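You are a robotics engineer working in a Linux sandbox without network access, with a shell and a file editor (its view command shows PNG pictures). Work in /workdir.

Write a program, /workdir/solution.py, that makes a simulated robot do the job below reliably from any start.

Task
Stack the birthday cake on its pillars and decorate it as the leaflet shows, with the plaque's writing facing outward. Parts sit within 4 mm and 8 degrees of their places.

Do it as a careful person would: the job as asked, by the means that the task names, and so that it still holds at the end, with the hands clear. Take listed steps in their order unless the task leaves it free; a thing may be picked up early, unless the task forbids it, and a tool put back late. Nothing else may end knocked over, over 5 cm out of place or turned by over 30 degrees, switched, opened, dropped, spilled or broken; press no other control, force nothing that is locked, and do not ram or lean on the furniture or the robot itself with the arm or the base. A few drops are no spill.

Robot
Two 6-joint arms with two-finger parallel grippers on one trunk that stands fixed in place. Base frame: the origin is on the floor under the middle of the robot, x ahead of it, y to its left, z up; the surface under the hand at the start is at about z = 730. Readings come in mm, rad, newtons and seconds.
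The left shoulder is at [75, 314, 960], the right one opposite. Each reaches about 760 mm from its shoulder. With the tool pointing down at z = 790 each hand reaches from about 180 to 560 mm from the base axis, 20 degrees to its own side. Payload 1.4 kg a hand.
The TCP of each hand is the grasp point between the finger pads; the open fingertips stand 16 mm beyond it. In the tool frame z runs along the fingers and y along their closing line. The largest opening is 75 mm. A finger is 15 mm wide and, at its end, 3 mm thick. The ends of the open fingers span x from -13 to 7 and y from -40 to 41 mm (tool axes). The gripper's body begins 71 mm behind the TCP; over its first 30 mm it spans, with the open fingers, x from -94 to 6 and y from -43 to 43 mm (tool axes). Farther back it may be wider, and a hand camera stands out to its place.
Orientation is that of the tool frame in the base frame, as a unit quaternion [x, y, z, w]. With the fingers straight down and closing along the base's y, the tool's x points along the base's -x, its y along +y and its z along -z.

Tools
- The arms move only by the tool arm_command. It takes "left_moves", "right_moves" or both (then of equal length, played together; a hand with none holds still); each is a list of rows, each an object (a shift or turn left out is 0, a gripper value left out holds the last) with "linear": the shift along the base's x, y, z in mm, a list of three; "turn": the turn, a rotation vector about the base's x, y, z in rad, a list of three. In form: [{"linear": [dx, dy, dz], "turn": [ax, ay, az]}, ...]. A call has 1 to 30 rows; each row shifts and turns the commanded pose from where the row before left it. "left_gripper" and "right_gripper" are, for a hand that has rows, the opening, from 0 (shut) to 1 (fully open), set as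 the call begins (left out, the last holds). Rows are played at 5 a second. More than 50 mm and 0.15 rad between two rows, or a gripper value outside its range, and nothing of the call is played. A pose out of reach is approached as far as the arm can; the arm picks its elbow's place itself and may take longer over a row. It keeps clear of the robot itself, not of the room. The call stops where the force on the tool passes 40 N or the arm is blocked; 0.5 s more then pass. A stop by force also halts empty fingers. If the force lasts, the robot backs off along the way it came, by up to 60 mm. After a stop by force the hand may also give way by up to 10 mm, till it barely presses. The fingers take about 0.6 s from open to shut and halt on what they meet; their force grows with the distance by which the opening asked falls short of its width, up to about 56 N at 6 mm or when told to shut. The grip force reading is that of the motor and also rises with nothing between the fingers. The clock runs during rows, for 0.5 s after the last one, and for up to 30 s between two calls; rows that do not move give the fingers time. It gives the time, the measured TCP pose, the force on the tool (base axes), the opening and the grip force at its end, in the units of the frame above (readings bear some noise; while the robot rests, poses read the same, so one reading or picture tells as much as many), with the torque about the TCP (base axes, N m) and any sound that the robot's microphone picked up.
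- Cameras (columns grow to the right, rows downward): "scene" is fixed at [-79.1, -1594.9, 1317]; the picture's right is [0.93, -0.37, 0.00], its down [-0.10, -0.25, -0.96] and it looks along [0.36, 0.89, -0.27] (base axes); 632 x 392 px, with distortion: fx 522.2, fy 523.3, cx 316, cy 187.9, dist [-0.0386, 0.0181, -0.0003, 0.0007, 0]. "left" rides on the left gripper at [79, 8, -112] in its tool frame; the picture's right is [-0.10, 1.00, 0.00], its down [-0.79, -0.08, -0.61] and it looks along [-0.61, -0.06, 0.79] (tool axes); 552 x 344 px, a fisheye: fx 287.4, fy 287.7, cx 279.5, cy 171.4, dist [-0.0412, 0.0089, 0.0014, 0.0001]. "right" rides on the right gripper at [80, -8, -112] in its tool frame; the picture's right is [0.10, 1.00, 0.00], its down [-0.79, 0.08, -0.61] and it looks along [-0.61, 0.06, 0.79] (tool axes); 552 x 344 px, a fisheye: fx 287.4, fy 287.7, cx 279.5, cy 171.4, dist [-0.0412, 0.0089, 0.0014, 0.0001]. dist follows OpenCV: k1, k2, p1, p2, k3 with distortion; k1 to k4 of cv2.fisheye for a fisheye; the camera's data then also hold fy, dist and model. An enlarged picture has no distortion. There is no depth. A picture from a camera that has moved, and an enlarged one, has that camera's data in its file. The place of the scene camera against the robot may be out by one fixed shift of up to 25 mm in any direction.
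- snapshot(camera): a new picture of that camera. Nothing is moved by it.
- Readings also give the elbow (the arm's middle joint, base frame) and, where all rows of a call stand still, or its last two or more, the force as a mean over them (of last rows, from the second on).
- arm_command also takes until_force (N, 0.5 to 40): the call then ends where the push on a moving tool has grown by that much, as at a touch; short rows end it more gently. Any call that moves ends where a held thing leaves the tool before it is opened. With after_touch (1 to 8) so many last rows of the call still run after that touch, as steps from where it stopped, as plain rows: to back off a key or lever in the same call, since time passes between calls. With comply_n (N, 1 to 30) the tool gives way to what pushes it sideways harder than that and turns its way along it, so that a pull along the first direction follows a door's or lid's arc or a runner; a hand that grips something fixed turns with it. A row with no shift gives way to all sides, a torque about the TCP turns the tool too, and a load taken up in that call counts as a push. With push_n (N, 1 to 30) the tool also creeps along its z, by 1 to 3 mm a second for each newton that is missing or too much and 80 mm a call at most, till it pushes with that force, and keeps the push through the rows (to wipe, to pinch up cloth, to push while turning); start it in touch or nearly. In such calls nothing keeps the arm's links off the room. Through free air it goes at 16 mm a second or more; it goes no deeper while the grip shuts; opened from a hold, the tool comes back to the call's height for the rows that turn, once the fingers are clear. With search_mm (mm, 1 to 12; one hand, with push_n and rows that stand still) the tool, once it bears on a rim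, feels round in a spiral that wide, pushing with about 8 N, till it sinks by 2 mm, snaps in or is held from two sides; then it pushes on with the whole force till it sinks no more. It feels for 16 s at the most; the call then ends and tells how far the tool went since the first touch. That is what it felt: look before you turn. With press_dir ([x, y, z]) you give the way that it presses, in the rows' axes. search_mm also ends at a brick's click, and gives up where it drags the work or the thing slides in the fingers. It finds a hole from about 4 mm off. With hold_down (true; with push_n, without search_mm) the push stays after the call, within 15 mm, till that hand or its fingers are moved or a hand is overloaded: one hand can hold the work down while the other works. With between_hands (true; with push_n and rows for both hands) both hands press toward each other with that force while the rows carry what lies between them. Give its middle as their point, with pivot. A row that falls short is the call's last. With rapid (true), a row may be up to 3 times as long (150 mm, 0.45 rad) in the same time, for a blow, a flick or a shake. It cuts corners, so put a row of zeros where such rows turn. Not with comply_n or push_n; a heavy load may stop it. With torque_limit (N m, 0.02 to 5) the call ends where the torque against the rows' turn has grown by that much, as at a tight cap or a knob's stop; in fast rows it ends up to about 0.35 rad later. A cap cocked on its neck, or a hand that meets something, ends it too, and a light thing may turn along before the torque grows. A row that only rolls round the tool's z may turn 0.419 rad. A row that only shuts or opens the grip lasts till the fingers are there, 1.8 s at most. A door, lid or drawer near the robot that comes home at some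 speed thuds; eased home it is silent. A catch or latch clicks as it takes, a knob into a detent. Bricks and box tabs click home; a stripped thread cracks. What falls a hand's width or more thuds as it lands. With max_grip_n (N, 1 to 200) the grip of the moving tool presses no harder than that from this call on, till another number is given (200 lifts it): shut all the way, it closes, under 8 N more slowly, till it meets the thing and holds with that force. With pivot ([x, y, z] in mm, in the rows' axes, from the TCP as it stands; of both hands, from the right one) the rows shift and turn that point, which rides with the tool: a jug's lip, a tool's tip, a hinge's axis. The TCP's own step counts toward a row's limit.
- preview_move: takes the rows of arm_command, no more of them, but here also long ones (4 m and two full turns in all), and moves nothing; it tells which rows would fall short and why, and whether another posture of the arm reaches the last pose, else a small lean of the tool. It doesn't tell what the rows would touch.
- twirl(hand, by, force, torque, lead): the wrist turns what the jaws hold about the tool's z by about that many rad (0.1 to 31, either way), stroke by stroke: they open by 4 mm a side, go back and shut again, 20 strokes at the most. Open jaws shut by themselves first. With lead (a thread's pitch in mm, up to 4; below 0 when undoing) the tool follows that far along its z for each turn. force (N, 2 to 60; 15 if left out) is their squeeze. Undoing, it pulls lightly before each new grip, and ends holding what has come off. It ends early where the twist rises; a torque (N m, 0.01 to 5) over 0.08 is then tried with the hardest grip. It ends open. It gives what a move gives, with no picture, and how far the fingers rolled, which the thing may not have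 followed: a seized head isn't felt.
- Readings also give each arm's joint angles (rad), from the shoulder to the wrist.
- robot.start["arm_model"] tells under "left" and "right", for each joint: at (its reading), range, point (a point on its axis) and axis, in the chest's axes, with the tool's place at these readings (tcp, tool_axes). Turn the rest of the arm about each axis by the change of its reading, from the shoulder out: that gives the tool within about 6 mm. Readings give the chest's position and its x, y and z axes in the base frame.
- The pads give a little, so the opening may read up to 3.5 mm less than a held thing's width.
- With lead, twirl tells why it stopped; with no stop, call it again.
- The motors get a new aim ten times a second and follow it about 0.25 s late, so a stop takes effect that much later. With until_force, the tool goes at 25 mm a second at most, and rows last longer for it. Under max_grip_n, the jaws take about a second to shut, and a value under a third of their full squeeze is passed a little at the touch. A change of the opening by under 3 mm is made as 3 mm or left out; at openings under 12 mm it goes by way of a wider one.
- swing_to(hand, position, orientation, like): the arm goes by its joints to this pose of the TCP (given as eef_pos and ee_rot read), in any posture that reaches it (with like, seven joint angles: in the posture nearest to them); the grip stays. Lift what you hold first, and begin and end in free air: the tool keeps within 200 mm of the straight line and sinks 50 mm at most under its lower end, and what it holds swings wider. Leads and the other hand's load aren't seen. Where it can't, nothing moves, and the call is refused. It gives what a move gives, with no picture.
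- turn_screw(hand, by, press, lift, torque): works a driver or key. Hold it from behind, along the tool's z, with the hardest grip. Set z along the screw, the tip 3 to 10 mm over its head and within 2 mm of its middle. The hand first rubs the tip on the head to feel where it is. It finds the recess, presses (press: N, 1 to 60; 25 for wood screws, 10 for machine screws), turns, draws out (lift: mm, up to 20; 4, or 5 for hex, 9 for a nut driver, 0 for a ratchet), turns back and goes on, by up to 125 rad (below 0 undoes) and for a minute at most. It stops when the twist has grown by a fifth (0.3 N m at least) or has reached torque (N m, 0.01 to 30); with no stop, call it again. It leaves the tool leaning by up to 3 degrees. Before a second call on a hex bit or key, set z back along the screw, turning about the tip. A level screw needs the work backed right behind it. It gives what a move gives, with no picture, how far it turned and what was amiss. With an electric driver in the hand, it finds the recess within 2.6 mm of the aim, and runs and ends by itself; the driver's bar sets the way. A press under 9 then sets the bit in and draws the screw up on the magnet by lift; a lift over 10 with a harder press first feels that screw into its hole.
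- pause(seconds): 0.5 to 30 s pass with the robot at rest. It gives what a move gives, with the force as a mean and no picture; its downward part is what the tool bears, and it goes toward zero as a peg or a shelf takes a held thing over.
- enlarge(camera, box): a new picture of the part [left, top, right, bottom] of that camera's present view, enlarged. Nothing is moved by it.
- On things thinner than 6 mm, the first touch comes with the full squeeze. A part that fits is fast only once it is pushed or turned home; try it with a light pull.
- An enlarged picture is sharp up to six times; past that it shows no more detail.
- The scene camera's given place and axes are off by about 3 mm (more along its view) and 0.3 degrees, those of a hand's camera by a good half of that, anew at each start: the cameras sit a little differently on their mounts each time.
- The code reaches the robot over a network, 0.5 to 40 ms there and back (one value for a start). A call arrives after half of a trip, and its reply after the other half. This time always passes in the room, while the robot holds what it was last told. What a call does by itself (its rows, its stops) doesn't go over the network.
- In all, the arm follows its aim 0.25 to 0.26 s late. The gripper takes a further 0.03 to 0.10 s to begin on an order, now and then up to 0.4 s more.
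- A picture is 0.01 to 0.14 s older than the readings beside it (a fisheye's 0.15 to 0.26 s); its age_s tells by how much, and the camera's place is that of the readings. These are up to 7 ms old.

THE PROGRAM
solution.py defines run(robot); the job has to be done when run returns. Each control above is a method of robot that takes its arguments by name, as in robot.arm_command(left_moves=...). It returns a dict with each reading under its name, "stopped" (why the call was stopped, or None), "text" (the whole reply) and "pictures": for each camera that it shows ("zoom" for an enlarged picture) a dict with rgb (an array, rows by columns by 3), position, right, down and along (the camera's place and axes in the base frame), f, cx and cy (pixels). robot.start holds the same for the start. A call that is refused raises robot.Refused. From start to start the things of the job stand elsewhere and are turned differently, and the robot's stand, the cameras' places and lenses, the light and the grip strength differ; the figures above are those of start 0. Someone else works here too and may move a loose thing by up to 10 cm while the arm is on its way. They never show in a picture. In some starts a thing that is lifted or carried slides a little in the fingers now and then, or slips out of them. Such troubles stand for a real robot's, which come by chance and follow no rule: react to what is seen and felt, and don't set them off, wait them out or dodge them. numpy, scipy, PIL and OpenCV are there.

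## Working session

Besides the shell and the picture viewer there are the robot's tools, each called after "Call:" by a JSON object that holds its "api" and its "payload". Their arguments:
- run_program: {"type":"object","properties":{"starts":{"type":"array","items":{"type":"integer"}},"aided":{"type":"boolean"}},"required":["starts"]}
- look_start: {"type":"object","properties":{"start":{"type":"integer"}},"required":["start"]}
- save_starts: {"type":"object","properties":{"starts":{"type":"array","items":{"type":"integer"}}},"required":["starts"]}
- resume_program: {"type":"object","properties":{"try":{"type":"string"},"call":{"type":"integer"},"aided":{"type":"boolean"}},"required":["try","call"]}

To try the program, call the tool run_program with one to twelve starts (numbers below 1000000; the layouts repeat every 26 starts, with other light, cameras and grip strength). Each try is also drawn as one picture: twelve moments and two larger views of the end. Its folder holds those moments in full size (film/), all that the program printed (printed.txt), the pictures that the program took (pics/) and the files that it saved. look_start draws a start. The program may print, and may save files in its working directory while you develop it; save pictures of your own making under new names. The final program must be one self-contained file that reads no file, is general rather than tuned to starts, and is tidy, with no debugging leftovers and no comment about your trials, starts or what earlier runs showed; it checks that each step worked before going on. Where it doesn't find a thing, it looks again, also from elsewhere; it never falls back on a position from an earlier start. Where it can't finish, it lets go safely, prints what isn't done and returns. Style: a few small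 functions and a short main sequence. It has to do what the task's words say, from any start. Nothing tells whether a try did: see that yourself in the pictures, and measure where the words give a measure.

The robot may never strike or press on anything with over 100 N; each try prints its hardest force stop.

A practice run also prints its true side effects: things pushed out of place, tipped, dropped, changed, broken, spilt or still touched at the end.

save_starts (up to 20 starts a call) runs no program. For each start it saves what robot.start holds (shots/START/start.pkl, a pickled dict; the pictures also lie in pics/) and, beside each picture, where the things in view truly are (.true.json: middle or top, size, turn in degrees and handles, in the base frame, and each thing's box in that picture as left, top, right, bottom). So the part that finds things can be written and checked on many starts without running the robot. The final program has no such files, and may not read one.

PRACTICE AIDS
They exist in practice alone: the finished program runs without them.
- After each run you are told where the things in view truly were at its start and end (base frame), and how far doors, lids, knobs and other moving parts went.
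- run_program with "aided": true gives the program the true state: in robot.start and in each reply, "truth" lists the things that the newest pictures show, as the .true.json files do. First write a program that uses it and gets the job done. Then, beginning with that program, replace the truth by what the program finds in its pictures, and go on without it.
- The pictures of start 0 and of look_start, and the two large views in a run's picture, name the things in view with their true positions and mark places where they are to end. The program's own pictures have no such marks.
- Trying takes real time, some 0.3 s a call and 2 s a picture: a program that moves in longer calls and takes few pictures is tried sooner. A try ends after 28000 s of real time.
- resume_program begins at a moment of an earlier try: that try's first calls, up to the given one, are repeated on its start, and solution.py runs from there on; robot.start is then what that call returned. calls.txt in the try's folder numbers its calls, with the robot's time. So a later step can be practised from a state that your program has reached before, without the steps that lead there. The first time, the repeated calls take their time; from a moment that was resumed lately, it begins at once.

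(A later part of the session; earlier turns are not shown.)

```bash
cd /workdir; cat src/3_vision.py src/4_models.py
```

```text
# ---------------------------------------------------------------- vision

# Weights on log red, green and blue that make a colour stand out, and the contrast to expect of it.
COLOURS = {"pink": ((1, -2, 1), 0.8), "yellow": ((0, 1, -1), 0.7), "blue": ((-1, 0, 1), 0.8), "cream": ((-1, 2, -1), 0.8),
           "white": ((-1.075, -0.06, 0.985), 0.2), "dark": ((-0.5, -0.4, -0.1), 0.4), "light": ((0.5, 0.4, 0.1), 0.25)}


class View:
    """A picture from a hand camera, whole or enlarged round a point; valid while that arm rests."""

    def __init__(self, arm, point=None, half=None):
        self.arm = arm
        arm.belief.loosen(arm.drift, [0.0008] * 6)
        if point is None:
            self.take(arm.robot.snapshot(camera=arm.side)["pictures"][arm.side])
        else:
            self.take(arm.robot.start["pictures"][arm.side], arm.zero)
            size = np.clip(half * self.f[0] / norm(point - self.pose()[:3, 3]), 35, 150)
            centre = np.clip(self.project(point), size, np.array(self.log.shape[1::-1]) - size)
            corners = [int(v) for v in (*(centre - size), *(centre + size))]
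            self.take(arm.robot.enlarge(camera=arm.side, box=corners)["pictures"]["zoom"])

    def take(self, picture, q=None):
        self.log = np.log(cv2.GaussianBlur(picture["rgb"].astype(np.float32), (0, 0), 0.8) + 8)
        self.f = np.array([picture["f"], picture.get("fy", picture["f"])])
        self.c, self.dist = np.array([picture["cx"], picture["cy"]]), picture.get("dist")
        axes = Rotation.from_matrix(np.array([picture[k] for k in ("right", "down", "along")]).T).as_matrix()
        self.on_tool = inv(self.arm.as_read(self.arm.q if q is None else q)) @ frame(picture["position"], axes)

    def pose(self):
        return self.arm.camera.pose() @ self.on_tool

    def project(self, X, pose=None):
        X = apply(inv(self.pose() if pose is None else pose), X)
        if self.dist is None:
            return X[..., :2] / np.maximum(X[..., 2:], 1) * self.f + self.c
        r = norm(X[..., :2], axis=-1, keepdims=True) + 1e-9
        angle = np.arctan2(r, X[..., 2:])
        return X[..., :2] / r * angle * np.polyval([*self.dist[::-1], 1], angle ** 2) * self.f + self.c

    def channel(self, colour):
        weights, contrast = COLOURS[colour]
        return self.log @ np.float32(weights) / contrast

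    def inside(self, uv):
        framed = np.all((uv > 3) & (uv < np.array(self.log.shape[1::-1]) - 4), -1)
        return framed if self.dist is None else framed & (norm(uv - self.c, axis=-1) < 285)

    def spots(self, colour, radius):
        """How much each pixel looks like the middle of a spot of that colour and size."""
        image = cv2.GaussianBlur(self.channel(colour), (0, 0), 0.35 * radius)
        ring = [cv2.warpAffine(image, np.c_[np.eye(2), polar(1.8 * radius + 1, angle)[:2]], image.shape[::-1],
                               borderMode=cv2.BORDER_REPLICATE) for angle in range(0, 360, 30)]
        spots = image - np.sort(ring, axis=0)[-3 if colour == "dark" else -5]
        for thing in self.arm.body[:2]:
            for solid in thing.solids:
                uv = self.project(apply(thing.pose(), solid.points))
                cv2.fillConvexPoly(spots, cv2.convexHull(np.int32(np.clip(uv, -9999, 9999))), 0)
        return spots


def hidden(eye, X, things, owners=None, margin=1.0):
    """Which of the points X do the things hide from the eye? No point is hidden by its owner."""
    result = np.zeros(len(X), bool)
    rays = (X - eye) / norm(X - eye, axis=1)[:, None]
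    for thing in things:
        T = thing.pose()
        for solid in (s for s in thing.solids if s.planes is not None):
            centre = apply(T, solid.centre) - eye
            near = centre @ centre - (rays @ centre) ** 2 < (solid.radius + margin) ** 2
            if owners is not None:
                near &= owners != id(solid) + id(thing)
            if near.any():
                result[near] |= solid.hides(apply(inv(T), eye), apply(inv(T), X[near]), margin)
    return result


def outlines(view, things, obstacles):
    """Points on the visible outlines of the things: (thing, solid, local points, normals in the picture)."""
    found, X, pose = [], [], view.pose()
    for thing in things:
        T = thing.pose()
        for solid in (s for s in thing.solids if s.colours):
            uv = view.project(apply(T, solid.points), pose)
            if not view.inside(uv).any() or apply(inv(pose) @ T, solid.points)[:, 2].min() < 10:
                continue
            hull = cv2.convexHull(np.float32(uv), returnPoints=False).ravel()
            sides = np.roll(uv[hull], -1, 0) - uv[hull]
            ends = np.r_[0, np.cumsum(norm(sides, axis=1) + 1e-9)]
            along = np.linspace(0, ends[-1], int(np.clip(ends[-1] / 5, 10, 70)), endpoint=False)
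            k = np.searchsorted(ends, along, "right") - 1
            share = ((along - ends[k]) / np.diff(ends)[k])[:, None]
            points = (1 - share) * solid.points[hull[k]] + share * solid.points[np.roll(hull, -1)[k]]
            normals = sides[k] @ [[0, -1], [1, 0]] / np.diff(ends)[k, None]
            found.append((thing, solid, points, normals))
            X.append(apply(T, points))
    if not found:
        return []
    X = np.concatenate(X)
    owners = np.concatenate([[id(solid) + id(thing)] * len(points) for thing, solid, points, _ in found])
    seen = view.inside(view.project(X)) & ~hidden(pose[:3, 3], X, obstacles, owners)
    seen = np.split(seen, np.cumsum([len(item[2]) for item in found]))
    return [(t, s, p[keep], n[keep]) for (t, s, p, n), keep in zip(found, seen) if keep.sum() > 2]


def sensitivity(view, thing, X, normals):
    """How the states move the points' pixels along the normals; also their pixels and pixels per mm."""
    pose = view.pose()
    uv, *moved = view.project(X + np.r_[np.zeros((1, 3)), np.eye(3)][:, None] * 0.01, pose)
    g = ((moved - uv) * normals).sum(-1).T / 0.01
    return np.c_[g, np.cross(X, g)] @ (thing.twists() - view.arm.camera.twists()), uv, norm(g, axis=1)


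def find_edges(images, uv, normals, reach, span):
    """Along each normal, the offset at which one of the images falls most, and by how much it falls."""
    steps, rows = np.linspace(-1, 1, 31), np.arange(len(uv))
    offsets = steps * reach[:, None]
    pixels = [(uv[:, None] + (offsets + side * span[:, None])[..., None] * normals[:, None]).transpose(2, 0, 1)[::-1] for side in (-1, 1)]
    fall = np.max([np.subtract(*(ndimage.map_coordinates(image, at, order=1, mode="nearest") for at in pixels)) for image in images], 0)
    peaks = (fall[:, 1:-1] >= fall[:, :-2]) & (fall[:, 1:-1] >= fall[:, 2:])
    k = (np.clip(fall[:, 1:-1], 0, 0.8) * peaks * (1 - 0.7 * steps[1:-1] ** 2)).argmax(1) + 1
    a, b, c = fall[rows, k - 1], fall[rows, k], fall[rows, k + 1]
    fine = np.clip(0.5 * (a - c) / np.minimum(a - 2 * b + c, -1e-6), -0.5, 0.5)
    return offsets[rows, k] + fine * reach / 15, b * peaks[rows, k - 1]


def track(view, things, obstacles, prior, widest=7.0):
    """Fit the belief to the outlines in a picture. Returns the share of each thing's outline that fits."""
    belief = view.arm.belief
    P, images = belief.P, {colour: view.channel(colour) for colour in COLOURS}
    for number, narrowing in enumerate([1, 0.7, 0.45, 0.3, 0.15, 0, 0]):
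        if number % 2 == 0:
            samples = outlines(view, things, obstacles)
        rows, fits = [], {}
        for thing, solid, points, normals in samples:
            H, uv, scale = sensitivity(view, thing, apply(thing.pose(), points), normals)
            sigma = np.hypot(solid.sigma * scale, 0.3)
            doubt = np.minimum(3 * np.sqrt(np.abs((H @ P * H).sum(1))), widest * scale)
            reach = narrowing * doubt + 3 * sigma + 1
            offset, fall = find_edges([images[colour] for colour in solid.colours], uv, normals, reach, np.maximum(1.2, reach / 12))
            trust = np.clip(4 * fall - 0.5, 0, 1) / (1 + (2.5 * offset / reach) ** 2) ** (1 + (narrowing < 0.4))
            rows.append((H, offset, trust / sigma ** 2 * min(1, 8 / len(uv))))
            fits.setdefault(thing, []).extend((fall > 0.2) & (np.abs(offset) < 2 * sigma + 0.3))
        if rows:
            belief.update(prior, *(np.concatenate(column) for column in zip(*rows)))
    return {thing: np.mean(fit) for thing, fit in fits.items() if len(fit) > 12}


def match(view, things, obstacles, prior, span=18):
    """Fit the belief coarsely by sliding the things' outlines over the picture as a whole."""
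    samples, pose = outlines(view, things, obstacles), view.pose()
    grid = np.arange(-span, span + 1, 1.5)
    shifts, score, slopes = box(grid, grid, [-10, -5, 0, 5, 10]) @ pose[:3, :3].T, 0, {}
    if not samples:
        return
    X = [apply(thing.pose(), points) for thing, _, points, _ in samples]
    blur = 1.2 * view.f[0] / np.median(norm(np.concatenate(X) - pose[:3, 3], axis=1))
    for colour in {solid.colours[0] for _, solid, _, _ in samples}:
        slopes[colour] = np.stack(np.gradient(cv2.GaussianBlur(view.channel(colour), (0, 0), blur))[::-1], -1) * 2.5 * blur
    for (_, solid, _, normals), points in zip(samples, X):
        some = slice(0, None, len(points) // 12 + 1)
        uv = view.project(points[some] + shifts[:, None], pose)
        u, v = np.int32(np.clip(uv + 0.5, 0, np.array(view.log.shape[1::-1]) - 1)).transpose(2, 0, 1)
        score += (np.clip(-(slopes[solid.colours[0]][v, u] * normals[some]).sum(-1), -0.1, 0.4) * view.inside(uv)).sum(1)
    shift = shifts[np.argmax(score * (1 - 0.2 * norm(shifts, axis=1) / span))]
    aims = [view.project(points.mean(0) + shift, pose) for points in X]
    for _ in range(3):
        rows = []
        for (thing, _, points, _), aim in zip(samples, aims):
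            H, uv, scale = sensitivity(view, thing, apply(thing.pose(), [points.mean(0)] * 2), np.eye(2))
            rows.append((H, aim - uv[0], 1 / len(aims) / scale ** 2))
        view.arm.belief.update(prior, *(np.concatenate(column) for column in zip(*rows)))


def landmarks(view, group):
    """The group's visible marks in a picture: (thing, its point, map of likely middles, pixels per mm)."""
    found, maps, eye = [], {}, view.pose()[:3, 3]
    for thing in group:
        for point, colour, radius in thing.marks:
            if hidden(eye, apply(thing.pose(), [point]), [other for other in group if other is not thing]).any():
                continue
            scale = view.f[0] / norm(apply(thing.pose(), point) - eye)
            key = colour, 1.25 ** round(np.log(np.clip(radius * scale, 2, 50)) / np.log(1.25))
            if key not in maps:
                maps[key] = view.spots(*key)
            found.append((thing, point, maps[key], scale))
    return found


def search(view, marks, middle, span, swing):
    """Try the marks at all shifts and turns about the middle; yields the likeliest motions."""
    grid = np.arange(-span, span + 1, 5.0)
    shifts, turns = box(grid, grid, [0]), [rot(UP * angle) for angle in np.arange(-swing, swing + 0.01, 0.07)]
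    score = 0
    for thing, point, spots, scale in marks:
        spots = ndimage.maximum_filter(np.clip(spots, 0, 0.5), int(8 * scale) | 1)
        spots = cv2.GaussianBlur(spots, (0, 0), 2.5 * scale)
        X = middle + np.array([R @ (apply(thing.pose(), point) - middle) for R in turns])
        uv = view.project(X[:, None] + shifts)
        score += view.inside(uv) * ndimage.map_coordinates(spots, uv.transpose(2, 0, 1)[::-1], order=1)
    for _ in range(5):
        turn, shift = np.unravel_index(score.argmax(), score.shape)
        yield frame(middle + shifts[shift], turns[turn]) @ frame(-middle)
        score[max(turn - 3, 0):turn + 4, norm(shifts - shifts[shift], axis=1) < 15] = 0


def align(view, marks, prior, motion):
    """Fit the belief coarsely to the marks, first seeking them where the motion takes them.

    Returns the share of the marks that were met.
    """
    marks = [mark for mark in marks if view.inside(view.project(apply(motion @ mark[0].pose(), mark[1])))]
    for reach in (10, 8, 5, 4):
        met = []
        for thing, point, spots, scale in marks:
            guess, size = view.project(apply(motion @ thing.pose(), point)), int(reach * scale) + 2
            if view.inside(guess):
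                patch = cv2.getRectSubPix(spots, (2 * size + 1,) * 2, guess)
                offset = np.array(np.unravel_index(patch.argmax(), patch.shape))[::-1] - size
                if patch.max() > 0.1 and norm(offset) < size - 0.5:
                    met.append((thing, point, guess + offset, 1 / (0.5 + 4 * scale ** 2 + 0.1 * offset @ offset)))
        for _ in range(3 if met else 0):
            rows = []
            for thing, point, spot, weight in met:
                H, uv, _ = sensitivity(view, thing, apply(thing.pose(), [point, point]), np.eye(2))
                rows.append((H, spot - uv[0], np.full(2, weight)))
            view.arm.belief.update(prior, *(np.concatenate(column) for column in zip(*rows)))
        motion = np.eye(4)
    return len(met) / max(len(marks), 4)


# ---------------------------------------------------------------- the things
# A tier's frame lies in the middle of its top; a part's frame is where it meets the surface that it stands in.

TABLE = 730.0
PILLAR_SEATS = [polar(50, angle) for angle in (0, 120, -120)]
ROSE_SEATS = {"pink": [polar(94, angle) for angle in (-60, 60, -140, 140)],
              "yellow": [polar(94, angle) for angle in (-20, 20, -100, 100)]}
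PLAQUE_SEAT = polar(91.5, 180)
CANDLE_SEATS = [polar(42, angle) for angle in (-60, 0, -120, 60, 180, 120)]
BLOCK_SEATS = np.array([(-28, -30, 0), (28, 30, 0), (28, -30, 0), (-28.3, 30, 1)])
TRAY_SEATS = box([-50.7, 0, 50.7], [104, 52, 0, -52, -104], [0])
TRAY = (["pink rose", "yellow rose"] * 2 + ["yellow rose", "pink rose", "yellow rose", "pink rose", "crown"]
        + ["candle"] * 6)
PILLAR_HEIGHT, PLATE_TOP, PLATE_BOTTOM = 62.2, -55.5, -58.6

# How unsure a pose is (mm, rad): of a thing on the table, of a part in a hole, and of one between the pads.
LOST, NUDGED = [70, 70, 0.4, 0, 0, 0.3], [1, 1, 0, 0, 0, 0.006]
SEATED = [0.3, 0.3, 0.2, 0.008, 0.008, 0.01]
GRASPED, HELD = [0.6, 0.25, 0.5, 0.01, 0.03, 0.02], [0.12, 0.1, 0.12, 0.004, 0.008, 0.004]
BUMPED, SLID = [0.3, 0.2, 0.4, 0.02, 0.04, 0.01], [2.5, 0.3, 4, 0.02, 0.1, 0.02]


def holes(seats, bore, rim):
    """Outlines and marks of chamfered holes in the icing."""
    return ([Solid(lathe([(z, radius)], seat), colour, 0.25) for seat in seats
             for z, radius, colour in ((0, rim, "white"), (-1, bore, "dark"))], [(seat, "dark", bore + 1) for seat in seats])


def holder(points, seats, bore):
    """A piece of wood with holes in its top."""
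    return [Solid(points), *(Solid(lathe([(0, bore)], seat), "dark", 0.5) for seat in seats)], [(seat, "dark", bore) for seat in seats]


def large_tier():
    roses, pillars = holes(ROSE_SEATS["pink"] + ROSE_SEATS["yellow"], 3.4, 5.5), holes(PILLAR_SEATS, 5.4, 7.5)
    body = [Solid(lathe([(0, 111), (-2, 116), (-7, 118), (-55, 118)]), "white", 1.0),
            Solid(lathe([(-55, 119), (-78, 123)])), Solid(lathe([(-78, 140), (-90, 140)])),
            Solid(box([-4.1, 1.8], [-20.4, 20.4], [0]) + PLAQUE_SEAT, "dark", 0.25)]
    return body + roses[0] + pillars[0], roses[1] + pillars[1]


def small_tier():
    candles, centre = holes(CANDLE_SEATS, 2.9, 5.0), holes([np.zeros(3)], 3.6, 5.5)
    body = [Solid(lathe([(0, 56.8), (-2, 61.3), (-6.5, 63.1), (-35.1, 63.1)]), "white light", 0.6),
            Solid(lathe([(-35.1, 63.2)]), "cream"), Solid(lathe([(-38, 62), (-51, 62)])), Solid(lathe([(-51, 67), (PLATE_TOP, 67)])),
            Solid(lathe([(PLATE_TOP, 84), (PLATE_BOTTOM, 84)]), "white", 0.4),
            *(Solid(lathe([(-74, 3), (-71, 6), (PLATE_BOTTOM, 6)], seat), "white") for seat in PILLAR_SEATS)]
    return body + candles[0] + centre[0], candles[1] + centre[1]


def pin(length, radius, taper):
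    """A pin, and once more its tip, so that this counts for more."""
    tip = [(-length, 0.3 * radius), (taper - length, radius)]
    return [Solid(lathe(tip + [(top, radius)]), "white", 0.25) for top in (2, taper - length + 1)]


def pillar():
    profiles = [(2, 10.45), (50, 10.45)], [(47, 12.5), (60.5, 12.5), (PILLAR_HEIGHT, 11)]
    foot, socket = Solid(lathe([(0, 12.7), (4.1, 13), (4.8, 12.2)]), "white"), Solid(lathe([(60.6, 6.6)]), "dark")
    return ([*pin(42.7, 4.8, 6), foot, *(Solid(lathe(profile), "white dark light") for profile in profiles), socket],
            [(UP * PILLAR_HEIGHT, "dark", 5.5), (UP * 58, "white", 13), (UP * 5, "white", 13)])


def plaque():
    """Its tab, its body, and a cover for the seam between them, which is no outline."""
    faces = -2.3, 2.3
    tab = np.r_[box(faces, [-19.6, 19.6], [-8.2, 0]), box(faces, [-17.8, 17.8], [-10.1])]
    body = [np.r_[x, (polar(5.7, angle)[:2] + [20, 11.9]) * [sy, sz] + [0, 17.6]]
            for x, sy, sz in box(faces, [-1, 1], [-1, 1]) for angle in range(0, 91, 30)]
    return [Solid(tab, "dark"), Solid(body, "dark"), Solid(box([-4.8, 4.8], [-19.6, 19.6], [0, 3]))], []


def rose(colour):
    head = lathe([(0, 6), (3, 12.4), (9, 16), (16.4, 16.2), (20, 9.3)])
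    return [*pin(23.7, 3, 3.2), Solid(head, colour, 0.9), Solid(lathe([(20.8, 3.2)]), "light", 0.2)], [(UP * 12, colour, 14)]


def crown():
    body = [Solid(lathe([(0, 12.9), (16, 14.2)]), "yellow"), Solid(lathe([(16, 14.2), (31, 15.5)]))]
    return [*pin(24, 3.05, 3.2), *body], [(UP * 14, "yellow", 14)]


def candle():
    profiles = [(2, 6.9), (12, 7.35)], [(11.6, 3.9), (55, 4), (58.5, 2)]
    return [*pin(19, 2.4, 3), *(Solid(lathe(profile), "blue") for profile in profiles), Solid(lathe([(58, 0.6), (60, 0.6)]))], [(UP * 7, "blue", 6)]


# How each part is held: grip height, opening, width between the pads, squeeze, length of its pin, hand pitches.
Hold = collections.namedtuple("Hold", "height opening width force pin pitches")
HOLDS = {"pillar": Hold(47, 45, 22.5, 35, 42.7, (25, 30, 20, 35, 40, 45, 50, 55)),
         "plaque": Hold(27, 72, 50.4, 20, 10, (20, 15, 25, 30, 35, 40, 45)),
         "pink rose": Hold(19, 48, 30, 20, 23.7, (25, 30, 20, 35, 15, 40)),
         "yellow rose": Hold(19, 48, 30, 20, 23.7, (25, 30, 20, 35, 15, 40)),
         "crown": Hold(21, 46, 28.5, 20, 24, (30, 35, 25, 40, 45, 20)),
         "candle": Hold(32, 24, 6.4, 25, 19, (30, 35, 25, 40, 45, 20))}
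```

```bash
cd /workdir; cat src/5_world.py src/6_parts.py
```

```text
# ---------------------------------------------------------------- the bench

class Bench:
    """Both arms and all things, at first with only a rough idea of where these stand."""

    def __init__(self, robot):
        self.belief = Belief()
        self.left, self.right = Arm(robot, "left", self.belief), Arm(robot, "right", self.belief)
        self.things, self.found, self.homes, self.tries = [], set(), {}, collections.Counter()
        furniture = [box([150, 1200], [-900, 700], [TABLE, 690]), box([-150, 163], [-440, 440], [820, 910])]
        self.room = self.add("room", ([Solid(piece) for piece in furniture], []), None, (0, 0, 0), [0] * 6)
        self.cake = self.add("large tier", large_tier(), None, (610, -10, TABLE + 90), LOST)
        self.stand = self.add("stand", holder(lathe([(0, 63), (-55, 63)]), PILLAR_SEATS, 6.8), None, (520, -270, TABLE + 55), LOST)
        self.tier = self.add("small tier", small_tier(), self.stand, -PLATE_BOTTOM * UP, SEATED)
        self.block = self.add("block", holder(box([-57, 57], [-58, 58], [0, -49]), BLOCK_SEATS[:3], 5.6), None, (480, -450, TABLE + 49), LOST)
        self.pillars = [self.add("pillar", pillar(), self.block, seat, SEATED) for seat in BLOCK_SEATS[:3]]
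        self.plaque = self.add("plaque", plaque(), self.block, BLOCK_SEATS[3], SEATED)
        self.tray = self.add("tray", holder(box([-76, 76], [-130, 130], [0, -32]), TRAY_SEATS, 3.5), None, (510, 290, TABLE + 32), LOST)
        models = {"pink rose": rose("pink"), "yellow rose": rose("yellow"), "crown": crown(), "candle": candle()}
        for name, seat in zip(TRAY, TRAY_SEATS):
            self.add(name, models[name], self.tray, seat, SEATED)
        self.beyond = self.add("rest of the table", ([Solid(box([-150, 300], [-85, -400], [0, 130]))], []), None, (0, 0, 0), [0] * 6)
        self.found.add(self.room)

    def add(self, name, model, parent, place, sigma):
        thing = Thing(self.belief, name, *model).put(parent, frame(place), sigma)
        self.things.append(thing)
        if parent:
            self.homes[thing] = parent, np.array(place, float)
        return thing

    def other(self, arm):
        return self.left if arm is self.right else self.right

    def held(self, arm):
        return self.group(arm)[1:]

    def in_hand(self, arm):
        """What a picture can tell of the hand: its load, or else its fingertips where they are wide apart."""
        return self.held(arm) or arm.body[:2] * (arm.width > 43)

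    def group(self, root):
        """The thing and all that stands on it."""
        return [root] + [member for thing in self.things if thing.parent is root for member in self.group(thing)]

    def standing(self, *but):
        return [thing for root in self.found for thing in self.group(root) if thing not in but]

    def obstacles(self):
        return self.standing() + [thing for arm in (self.left, self.right) for thing in arm.body + self.held(arm)]


class Clearance:
    """Tells how far a hand, with its arm and its load, would be from the things round it.

    Fingers set to a `width` are meant to work close to things, and count as 6 mm farther off than they are.
    """

    def __init__(self, bench, arm, width=None, but=(), load=()):
        other = bench.other(arm)
        self.things = bench.standing(*but) + other.body + [other.camera] + bench.held(other)
        self.arm, self.around = arm, [(s, t.pose()) for t in self.things for s in t.solids if s.planes is not None]
        self.centres = np.array([apply(T, solid.centre) for solid, T in self.around])
        self.radii = np.array([solid.radius for solid, _ in self.around])
        half = (arm.width if width is None else width) / 2
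        self.hand = [(s, frame([0, y, 0]), 6 * bool(width and y and s in t.solids[:2]))
                     for t, y in zip(arm.body + [arm.camera], (half, -half, 0, 0)) for s in t.solids]
        self.hand += [(s, inv(arm.pose()) @ t.pose(), 0) for t in load for s in t.solids if s.planes is not None]

    def at(self, q, most=30.0):
        T, joints, _ = self.arm.chain(q)
        links, gap = np.r_[np.linspace(joints[4], joints[3], 3), np.linspace(joints[3], joints[2], 6)[1:]], most
        for solid, on_tool, allowance in self.hand:
            pose = T @ on_tool
            for k in np.flatnonzero(norm(self.centres - apply(pose, solid.centre), axis=1) < self.radii + solid.radius + gap):
                other, relative = self.around[k][0], inv(self.around[k][1]) @ pose
                gap = min(gap, allowance + other.distance(apply(relative, solid.points)).min(),
                          allowance + solid.distance(apply(inv(relative), other.points)).min())
        for k in np.flatnonzero(norm(self.centres - links[:, None], axis=2).min(0) < self.radii + 45 + gap):
            gap = min(gap, self.around[k][0].distance(apply(inv(self.around[k][1]), links)).min() - 45)
        return gap

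    def along(self, path, most=30.0):
        return -np.inf if path is None else min(self.at(q, most) for q in path)


def travel(bench, arm, goal):
    """Take the hand to the goal by the shortest clear way that leads over one stop near each end."""
    room, ends = Clearance(bench, arm, load=bench.held(arm)), [arm.q, arm.posture(goal)]
    if ends[1] is None:
        raise Trouble(f"the {arm.side} arm cannot reach")
    poses, gaps = [arm.pose(), goal], [room.at(q) for q in ends]

    def clear(path):
        for q in path[::2] + path[1::2]:
            T = arm.fk(q)
            needed = min(margin, *(gap - 2 + 0.4 * norm((T - end)[:2, 3]) for gap, end in zip(gaps, poses)))
            if room.at(q, needed) < needed:
                return False
        return True

    @functools.cache
    def leg(end, stop):
        """From an end straight up, and then aside to the stop."""
        corners = [raised(poses[end], 30)] * int(stop[2] > 30) + [frame(stop) @ poses[end]]
        path = arm.line(corners, 25, ends[end]) if any(stop) else []
        return [ends[end]] + path if path is not None and clear(path) else None

    shifts = [polar(radius, angle, z) for z in (0, 30, 60, 100, 150) for radius, angle in [(0, 0), *((80, a) for a in range(0, 360, 60))]]
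    length = lambda pair: norm(pair[0]) + norm(pair[1]) + norm(poses[0][:3, 3] + pair[0] - goal[:3, 3] - pair[1])
    routes = sorted(itertools.product(map(tuple, shifts), repeat=2), key=length)
    for margin in (22, 14, 7):
        leg.cache_clear()
        for first, last in itertools.islice(((a, b) for a, b in routes if leg(0, a) and leg(1, b)), 150):
            out, back = leg(0, first), leg(1, last)
            middle = list(np.linspace(out[-1], back[-1], int(np.abs(out[-1] - back[-1]).max() / 0.07) + 2))
            if clear(middle[1:-1]):
                return arm.follow(eased(out[1:] + middle[1:-1] + back[::-1]))
    raise Trouble(f"no clear way for the {arm.side} arm")


def park(bench, arm):
    side = 1 if arm is bench.left else -1
    pose = frame([270, 430 * side, 990], pointing(30 * side, 5))
    if norm((pose - arm.pose())[:3, 3]) > 100:
        travel(bench, arm, pose)


def root_of(thing):
    return root_of(thing.parent) if isinstance(thing.parent, Thing) else thing


def slacken(part, sigma):
    """Allow for a held part to have shifted between the pads, and to have swung about them."""
    part.loosen(sigma, UP * HOLDS[part.name].height)


def watch(bench, arm, thing, point, half, doubt=0):
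    """Take a close picture of the thing, of what stands with it and of the hand. Returns how well each one fits.

    `doubt` is how far (mm) the thing may be from its believed place, if that is too far for tracking alone.
    """
    for part in bench.held(arm):
        slacken(part, HELD)
    view, group, prior = View(arm, point, half), bench.group(root_of(thing)), bench.belief.save()
    if doubt:
        match(view, group, bench.obstacles(), prior, doubt)
    return track(view, group + bench.in_hand(arm), bench.obstacles(), prior)


def viewpoint(point, azimuth, pitch, distance, lean=22):
    """The tool pose from which the hand's camera sees the point in the free half of its picture."""
    R = pointing(azimuth, pitch)
    return frame(point - R @ (distance * rot([0, -np.radians(lean), 0])[:, 2] + EYE), R)


def recognise(bench, view, root):
    """Seek a thing, with all that stands on it, anywhere near its believed place in the picture."""
    group, prior = bench.group(root), bench.belief.save()
    marks = landmarks(view, group)
    for motion in search(view, marks, root.pose()[:3, 3], 150, 0.63 if root in (bench.tray, bench.block) else 0.42):
        if align(view, marks, prior, motion) > 0.6:
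            fits = track(view, group, set(bench.obstacles() + group), prior)
            if fits and np.mean(list(fits.values())) > 0.45:
                return True
        bench.belief.restore(prior)
    return False


def find(bench, arm, root):
    """Find a thing afresh, looking from one place after another."""
    park(bench, bench.other(arm))
    root.put(None, root.pose(), LOST)
    middle = root.pose()[:3, 3]
    for shift, side in itertools.product(([0, 0, 0], [-90, 0, 0], [80, 0, 0], [0, 90, 0], [0, -90, 0]), (0, 25)):
        azimuth = arm.azimuth(middle + shift) + (side if arm is bench.left else -side)
        poses = [viewpoint(middle + shift, azimuth, pitch, distance) for distance in (400, 320) for pitch in (15, 25, 35, 5)]
        for pose in [pose for pose in poses if arm.posture(pose) is not None][:1]:
            travel(bench, arm, pose)
            view = View(arm)
            track(view, bench.in_hand(arm), arm.body, bench.belief.save())
            if recognise(bench, view, root):
                bench.found.add(root)
                return
    raise Hopeless(f"the {root.name} was not found")


def confirm(bench, view, root):
    """Make sure that a thing, with all that stands on it, is within two centimetres of its believed place."""
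    group, obstacles, prior = bench.group(root), bench.obstacles(), bench.belief.save()
    match(view, group, obstacles, prior)
    fits = track(view, group, obstacles, prior)
    if not fits or np.mean(list(fits.values())) < 0.45:
        bench.belief.restore(prior)
        raise Moved(view.arm, root)


def approach(bench, arm, thing, pose):
    """Go to a pose near the thing and see that it still stands there. Returns that picture."""
    travel(bench, arm, pose)
    root_of(thing).loosen(NUDGED)
    view = View(arm, apply(arm.pose(), 40 * UP), 110)
    confirm(bench, view, root_of(thing))
    return view


# ---------------------------------------------------------------- placing parts

def rate(arm, room, pose, rise, sight):
    """How good a tool pose is, from `rise` above it down to it: by its clearance, view and joint angles."""
    q = arm.posture(raised(pose, rise))
    path = None if q is None else arm.line([pose], 25, q)
    if path is None:
        return -np.inf
    eye, spots = apply(pose, EYE), sight + np.outer([0, 12, 24], UP)
    blind = sum(hidden(eye, spots, room.things, margin=margin).sum() for margin in (2.0, 7.0))
    stretched = max(0, 1 - min(q[2], path[-1][2])) + max(0, q[3] - 1.25)
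    twisted = abs(path[-1][5]) + 2 * abs(path[-1][4] - np.pi / 2)
    gap = room.along([q] + path, 12.0)
    return min(gap, 4 * gap - 9) - blind - 20 * stretched - twisted


def choose(bench, arm, part, place, along=()):
    """The hand's pitch and its azimuths for taking the part, unless it has it, and for having it at the place.

    Where things go `along` with the part, the hand keeps its azimuth.
    """
    hold, best = HOLDS[part.name], (-np.inf,)
    rise = max(hold.pin, headroom(part)) + 25
    ends, pitches = [(place, Clearance(bench, arm, hold.opening, but=[part, *along]))], hold.pitches
    if part.parent is arm:
        pitches = [np.degrees(np.arctan2(-part.local()[0, 2], -part.local()[2, 2]))]
    else:
        ends.insert(0, (part.pose(), Clearance(bench, arm, hold.opening, but=[part])))
    azimuths = [[bearing(T[:3, 0])] if part is bench.plaque else arm.azimuth((place if along else T)[:3, 3]) + np.arange(-75, 76, 15)
                for T, _ in ends]
    for rank, pitch in enumerate(pitches):
        scores = np.array([[rate(arm, room, frame(T[:3, 3] + UP * hold.height, pointing(azimuth, pitch)), rise, T[:3, 3] + UP * 4)
                            for azimuth in angles] for (T, room), angles in zip(ends, azimuths)])
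        first, last = [scores.min(0).argmax()] * 2 if along else scores.argmax(1)[[0, -1]]
        best = max(best, (min(scores[0, first], scores[-1, last]) - 0.4 * rank, pitch, azimuths[0][first], azimuths[-1][last]))
        if best[0] > 7:
            break
    print('  choose', part.name, np.round(best, 1))  # dev
    if best[0] < -6:
        raise Unreachable(f"there is no way to bring the {part.name} to its place")
    return best[1:]


def headroom(part):
    """How far the hand has to rise from its hold for the fingertips to clear the part."""
    return max(solid.points[:, 2].max() for solid in part.solids) - HOLDS[part.name].height + 22


def gripped(arm, part):
    return abs(arm.width - HOLDS[part.name].width) < 4


def grasp(bench, arm, part, azimuth, pitch):
    """Shut the fingers on a standing part; from then on the part belongs to the hand."""
    hold = HOLDS[part.name]
    pose = lambda height: frame(apply(part.pose(), UP * hold.height) + UP * height, pointing(azimuth, pitch))
    arm.grip(hold.opening)
    approach(bench, arm, part, pose(headroom(part) + 25))
    for height, aim, step, tries in ((headroom(part), headroom(part), 10, 1), (4, 0, 8, 4)):
        arm.move(pose(height), step=step)
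        fits = watch(bench, arm, part, pose(0)[:3, 3], 55)
        print(' fit', round(fits.get(part, 0), 2), end='')  # dev
        if fits.get(part, 0) < 0.3:
            raise Trouble(f"the {part.name} is not to be seen")
        arm.settle(pose(aim), tries=tries)
    print('  grasp err', difference(arm.pose(), pose(0))[:3], end='')  # dev
    arm.grip(0, hold.force)
    arm.grip(0, hold.force)
    print(' width', arm.width, 'cam', bench.belief.x[arm.camera.index][:3])  # dev
    if not gripped(arm, part):
        arm.grip(hold.opening)
        raise Trouble(f"the {part.name} is not in the fingers")
    on_tool = inv(arm.pose()) @ part.pose() @ frame(R=turned(azimuth - bearing(part.pose()[:3, 0])))
    on_tool[1, 3] -= apply(on_tool, UP * hold.height)[1]
    slacken(part.put(arm, on_tool, [0] * 6), GRASPED)


def draw_out(arm, part):
    start, pin = arm.pose(), HOLDS[part.name].pin
    arm.move(raised(start, pin + 4), step=4, learn=False)
    arm.move(raised(start, pin + 25), step=12)


def refit(bench, view, part):
    """Fit the held part in a picture; it may have slid or swung between the pads."""
    belief, obstacles, base, start = bench.belief, bench.obstacles(), part.base, part.local()
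    pivot, state = apply(start, UP * HOLDS[part.name].height), belief.save()
    slacken(part, BUMPED)
    guesses = [(track(view, [part], obstacles, belief.save()).get(part, 0) + 0.12, base, belief.save())]
    for angle in (0, 0.25, -0.25, 0.5, -0.5):
        belief.restore(state)
        slacken(part.put(view.arm, frame(pivot, rot([0, angle, 0])) @ frame(-pivot) @ start, [0] * 6), SLID)
        prior = belief.save()
        match(view, [part], obstacles, prior, 12)
        guesses.append((track(view, [part], obstacles, prior).get(part, 0), part.base, belief.save()))
    fit, part.base, state = max(guesses, key=lambda guess: guess[0])
    belief.restore(state)
    print('  refit', np.round([100 * g[0] for g in guesses]), difference(part.local(), start) * [1, 1, 1, 57, 57, 57])  # dev
    if fit < 0.35:
        raise Trouble(f"the {part.name} is not to be seen in the fingers")


class Insertion:
    """A held part on its way into a hole."""

    def __init__(self, bench, arm, part, support, seat, azimuth):
        self.bench, self.arm, self.part, self.support, self.seat, self.azimuth = bench, arm, part, support, seat, azimuth
        self.pin, self.felt = HOLDS[part.name].pin, np.zeros(3)

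    def hole(self):
        return apply(self.support.pose(), self.seat)

    def on_tool(self):
        """The part's pose in the tool frame: as it is seen, shifted by what has been felt."""
        return frame(self.felt) @ self.part.local()

    def tip(self):
        return apply(self.on_tool(), -UP * self.pin)

    def miss(self):
        return apply(self.arm.pose(), self.tip()) - self.hole()

    def pose(self, height, way=UP):
        """The tool pose that has the part upright with the pin's tip so high over the hole."""
        azimuth = bearing(self.support.pose()[:3, 0]) if self.part is self.bench.plaque else self.azimuth
        return frame(self.hole() + way * height + UP * self.pin, turned(azimuth)) @ inv(self.on_tool())

    def sight(self, doubt=0):
        root_of(self.support).loosen([0.4, 0.4, 0, 0, 0, 0])
        fits = watch(self.bench, self.arm, self.support, self.hole() + UP * 12, 62, doubt)
        print(' fits', round(fits.get(self.part, 0), 2), round(fits.get(self.support, 0), 2), end='')  # dev
        if fits.pop(self.part, 1) < 0.3 or fits.get(self.support, 1) < 0.2 or np.mean(list(fits.values()) or 1) < 0.35:
            raise Trouble(f"the {self.part.name} or its hole is not where it should be")

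    def line_up(self):
        """Hover over the hole until the pictures agree, then dip the tip into it."""
        arm, slant = self.arm, self.arm.slant(self.hole())
        arm.move(self.pose(9, slant), step=8)
        for _ in range(4):
            self.sight()
            before = self.miss()
            print('   hover', (before - slant * before[2])[:2], round(before[2], 1), end='')  # dev
            arm.settle(self.pose(np.clip(before[2], 4, 8), slant), self.tip())
            print(' ->', (self.miss() - slant * self.miss()[2])[:2], round(self.miss()[2], 1))  # dev
            if norm(self.miss() - before) < 2.5:
                break
        arm.nudge(self.pose(-3, slant), self.tip(), learn=False)

    def lower(self, depth, force, step):
        self.arm.haul(self.arm.pose(), self.pose(-depth), self.tip(), -force * UP, step)

    def enter(self):
        """Press lightly, and tell whether the pin has sunk in."""
        print('   in', self.miss(), end='')  # dev
        self.lower(10, 1.5, 3)
        print(self.miss(), end='')  # dev
        if self.miss()[2] > -6.5:
            self.arm.shake()
            print(' shaken', self.miss(), end='')  # dev
        self.bench.belief.loosen(self.arm.drift, 0.7 * self.arm.DRIFT)
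        slacken(self.part, BUMPED)
        self.sight(doubt=6)
        print(' seen', self.miss(), np.degrees(self.part.pose()[:2, 2]), end='')  # dev
        return -self.miss()[2] > min(5, self.pin / 3) and norm(self.miss()[:2]) < 6.5

    def push_home(self):
        self.lower(self.pin, 2, 4)
        print('   down', self.miss() + UP * self.pin, end='')  # dev
        for _ in range(3):
            self.lower(self.pin, 5, 5)
            print('   pushed', self.miss() + UP * self.pin, self.arm.load(self.tip()))  # dev
            if self.miss()[2] + self.pin < 3.5 + norm(self.felt) and norm(self.miss()[:2]) < 9:
                return True
            self.arm.shake()
        return False

    def back_off(self):
        """Lift the pin. Where it has met the surface, that tells its distance better than a picture can."""
        height, sight = self.miss()[2], self.tip() - EYE
        if height > -8:
            self.felt = self.felt - sight * np.clip(0.8 * (height + 0.5), -3, 3) / (self.arm.pose()[2, :3] @ sight)
        print('\n  MISSED', round(height, 1), self.felt)  # dev
        self.arm.move(raised(self.arm.pose(), 8 - min(height, 0)), step=4, learn=False)


def let_go(bench, arm, part, support, seat):
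    """Open the fingers, lift the hand off and see that the part sits in its place."""
    arm.relax()
    arm.grip(HOLDS[part.name].opening)
    spin = bearing((inv(support.pose()) @ part.pose())[:3, 0]) * (part is not bench.plaque)
    part.put(support, frame(seat, turned(spin)), [0.3, 0.3, 1.5, 0.025, 0.025, 0.02])
    arm.move(raised(arm.pose(), headroom(part) + 8), step=8)
    fits = watch(bench, arm, part, apply(part.pose(), UP * 15), 60)
    print('  left', round(fits.get(part, 0), 2), bench.belief.x[part.index][:3], np.degrees(bench.belief.x[part.index][3:]))  # dev
    if fits.get(part, 0) < 0.35:
        find(bench, arm, root_of(part))
        if watch(bench, arm, part, apply(part.pose(), UP * 15), 60).get(part, 1) < 0.3:
            part.put(None, part.pose(), LOST)
            raise Hopeless(f"the {part.name} does not sit in its place")


def set_in(bench, arm, part, support, seat, azimuth):
    insertion = Insertion(bench, arm, part, support, seat, azimuth)
    for _ in range(4):
        refit(bench, approach(bench, arm, support, insertion.pose(25)), part)
        insertion.line_up()
        if insertion.enter() and insertion.push_home():
            return let_go(bench, arm, part, support, seat)
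        insertion.back_off()
    raise Trouble(f"the {part.name} does not go into its hole")


def transfer(bench, arm, name, support, seat):
    """Fill the seat with the part in the hand, or else with the nearest free one of that name that gives no trouble."""
    if any(thing.parent is support and norm(thing.base[:3, 3] - seat) < 1 for thing in bench.things):
        return
    free = bench.held(arm) or [thing for thing in bench.things if thing.name == name and thing.parent in (bench.block, bench.tray)]
    if not free:
        raise Hopeless(f"no {name} is left")
    park(bench, bench.other(arm))
    part = min(free, key=lambda thing: (bench.tries[thing] // 3, norm(thing.pose()[:3, 3] - arm.points[0])))
    pitch, taking, setting = choose(bench, arm, part, support.pose() @ frame(seat))
    if part.parent is not arm:
        bench.tries[part] += 1
        grasp(bench, arm, part, taking, pitch)
        draw_out(arm, part)
    set_in(bench, arm, part, support, seat, setting)


def put_back(bench, arm):
    """Return the part in the hand, if there is one, to where it came from."""
    for part in bench.held(arm):
        holder, seat = bench.homes[part]
        set_in(bench, arm, part, holder, seat, choose(bench, arm, part, holder.pose() @ frame(seat))[2])


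def withdraw(bench, arm):
    """Lift the hand clear after a mishap. A part that has left its fingers is looked for where it came from."""
    for part in bench.held(arm):
        if not gripped(arm, part):
            part.put(bench.homes[part][0], frame(bench.homes[part][1]), SEATED)
    room = Clearance(bench, arm, load=bench.held(arm))
    with contextlib.suppress(Trouble):
        for _ in range(6):
            if room.at(arm.q) < 10:
                arm.move(raised(arm.pose(), 15), step=4, learn=False)
```

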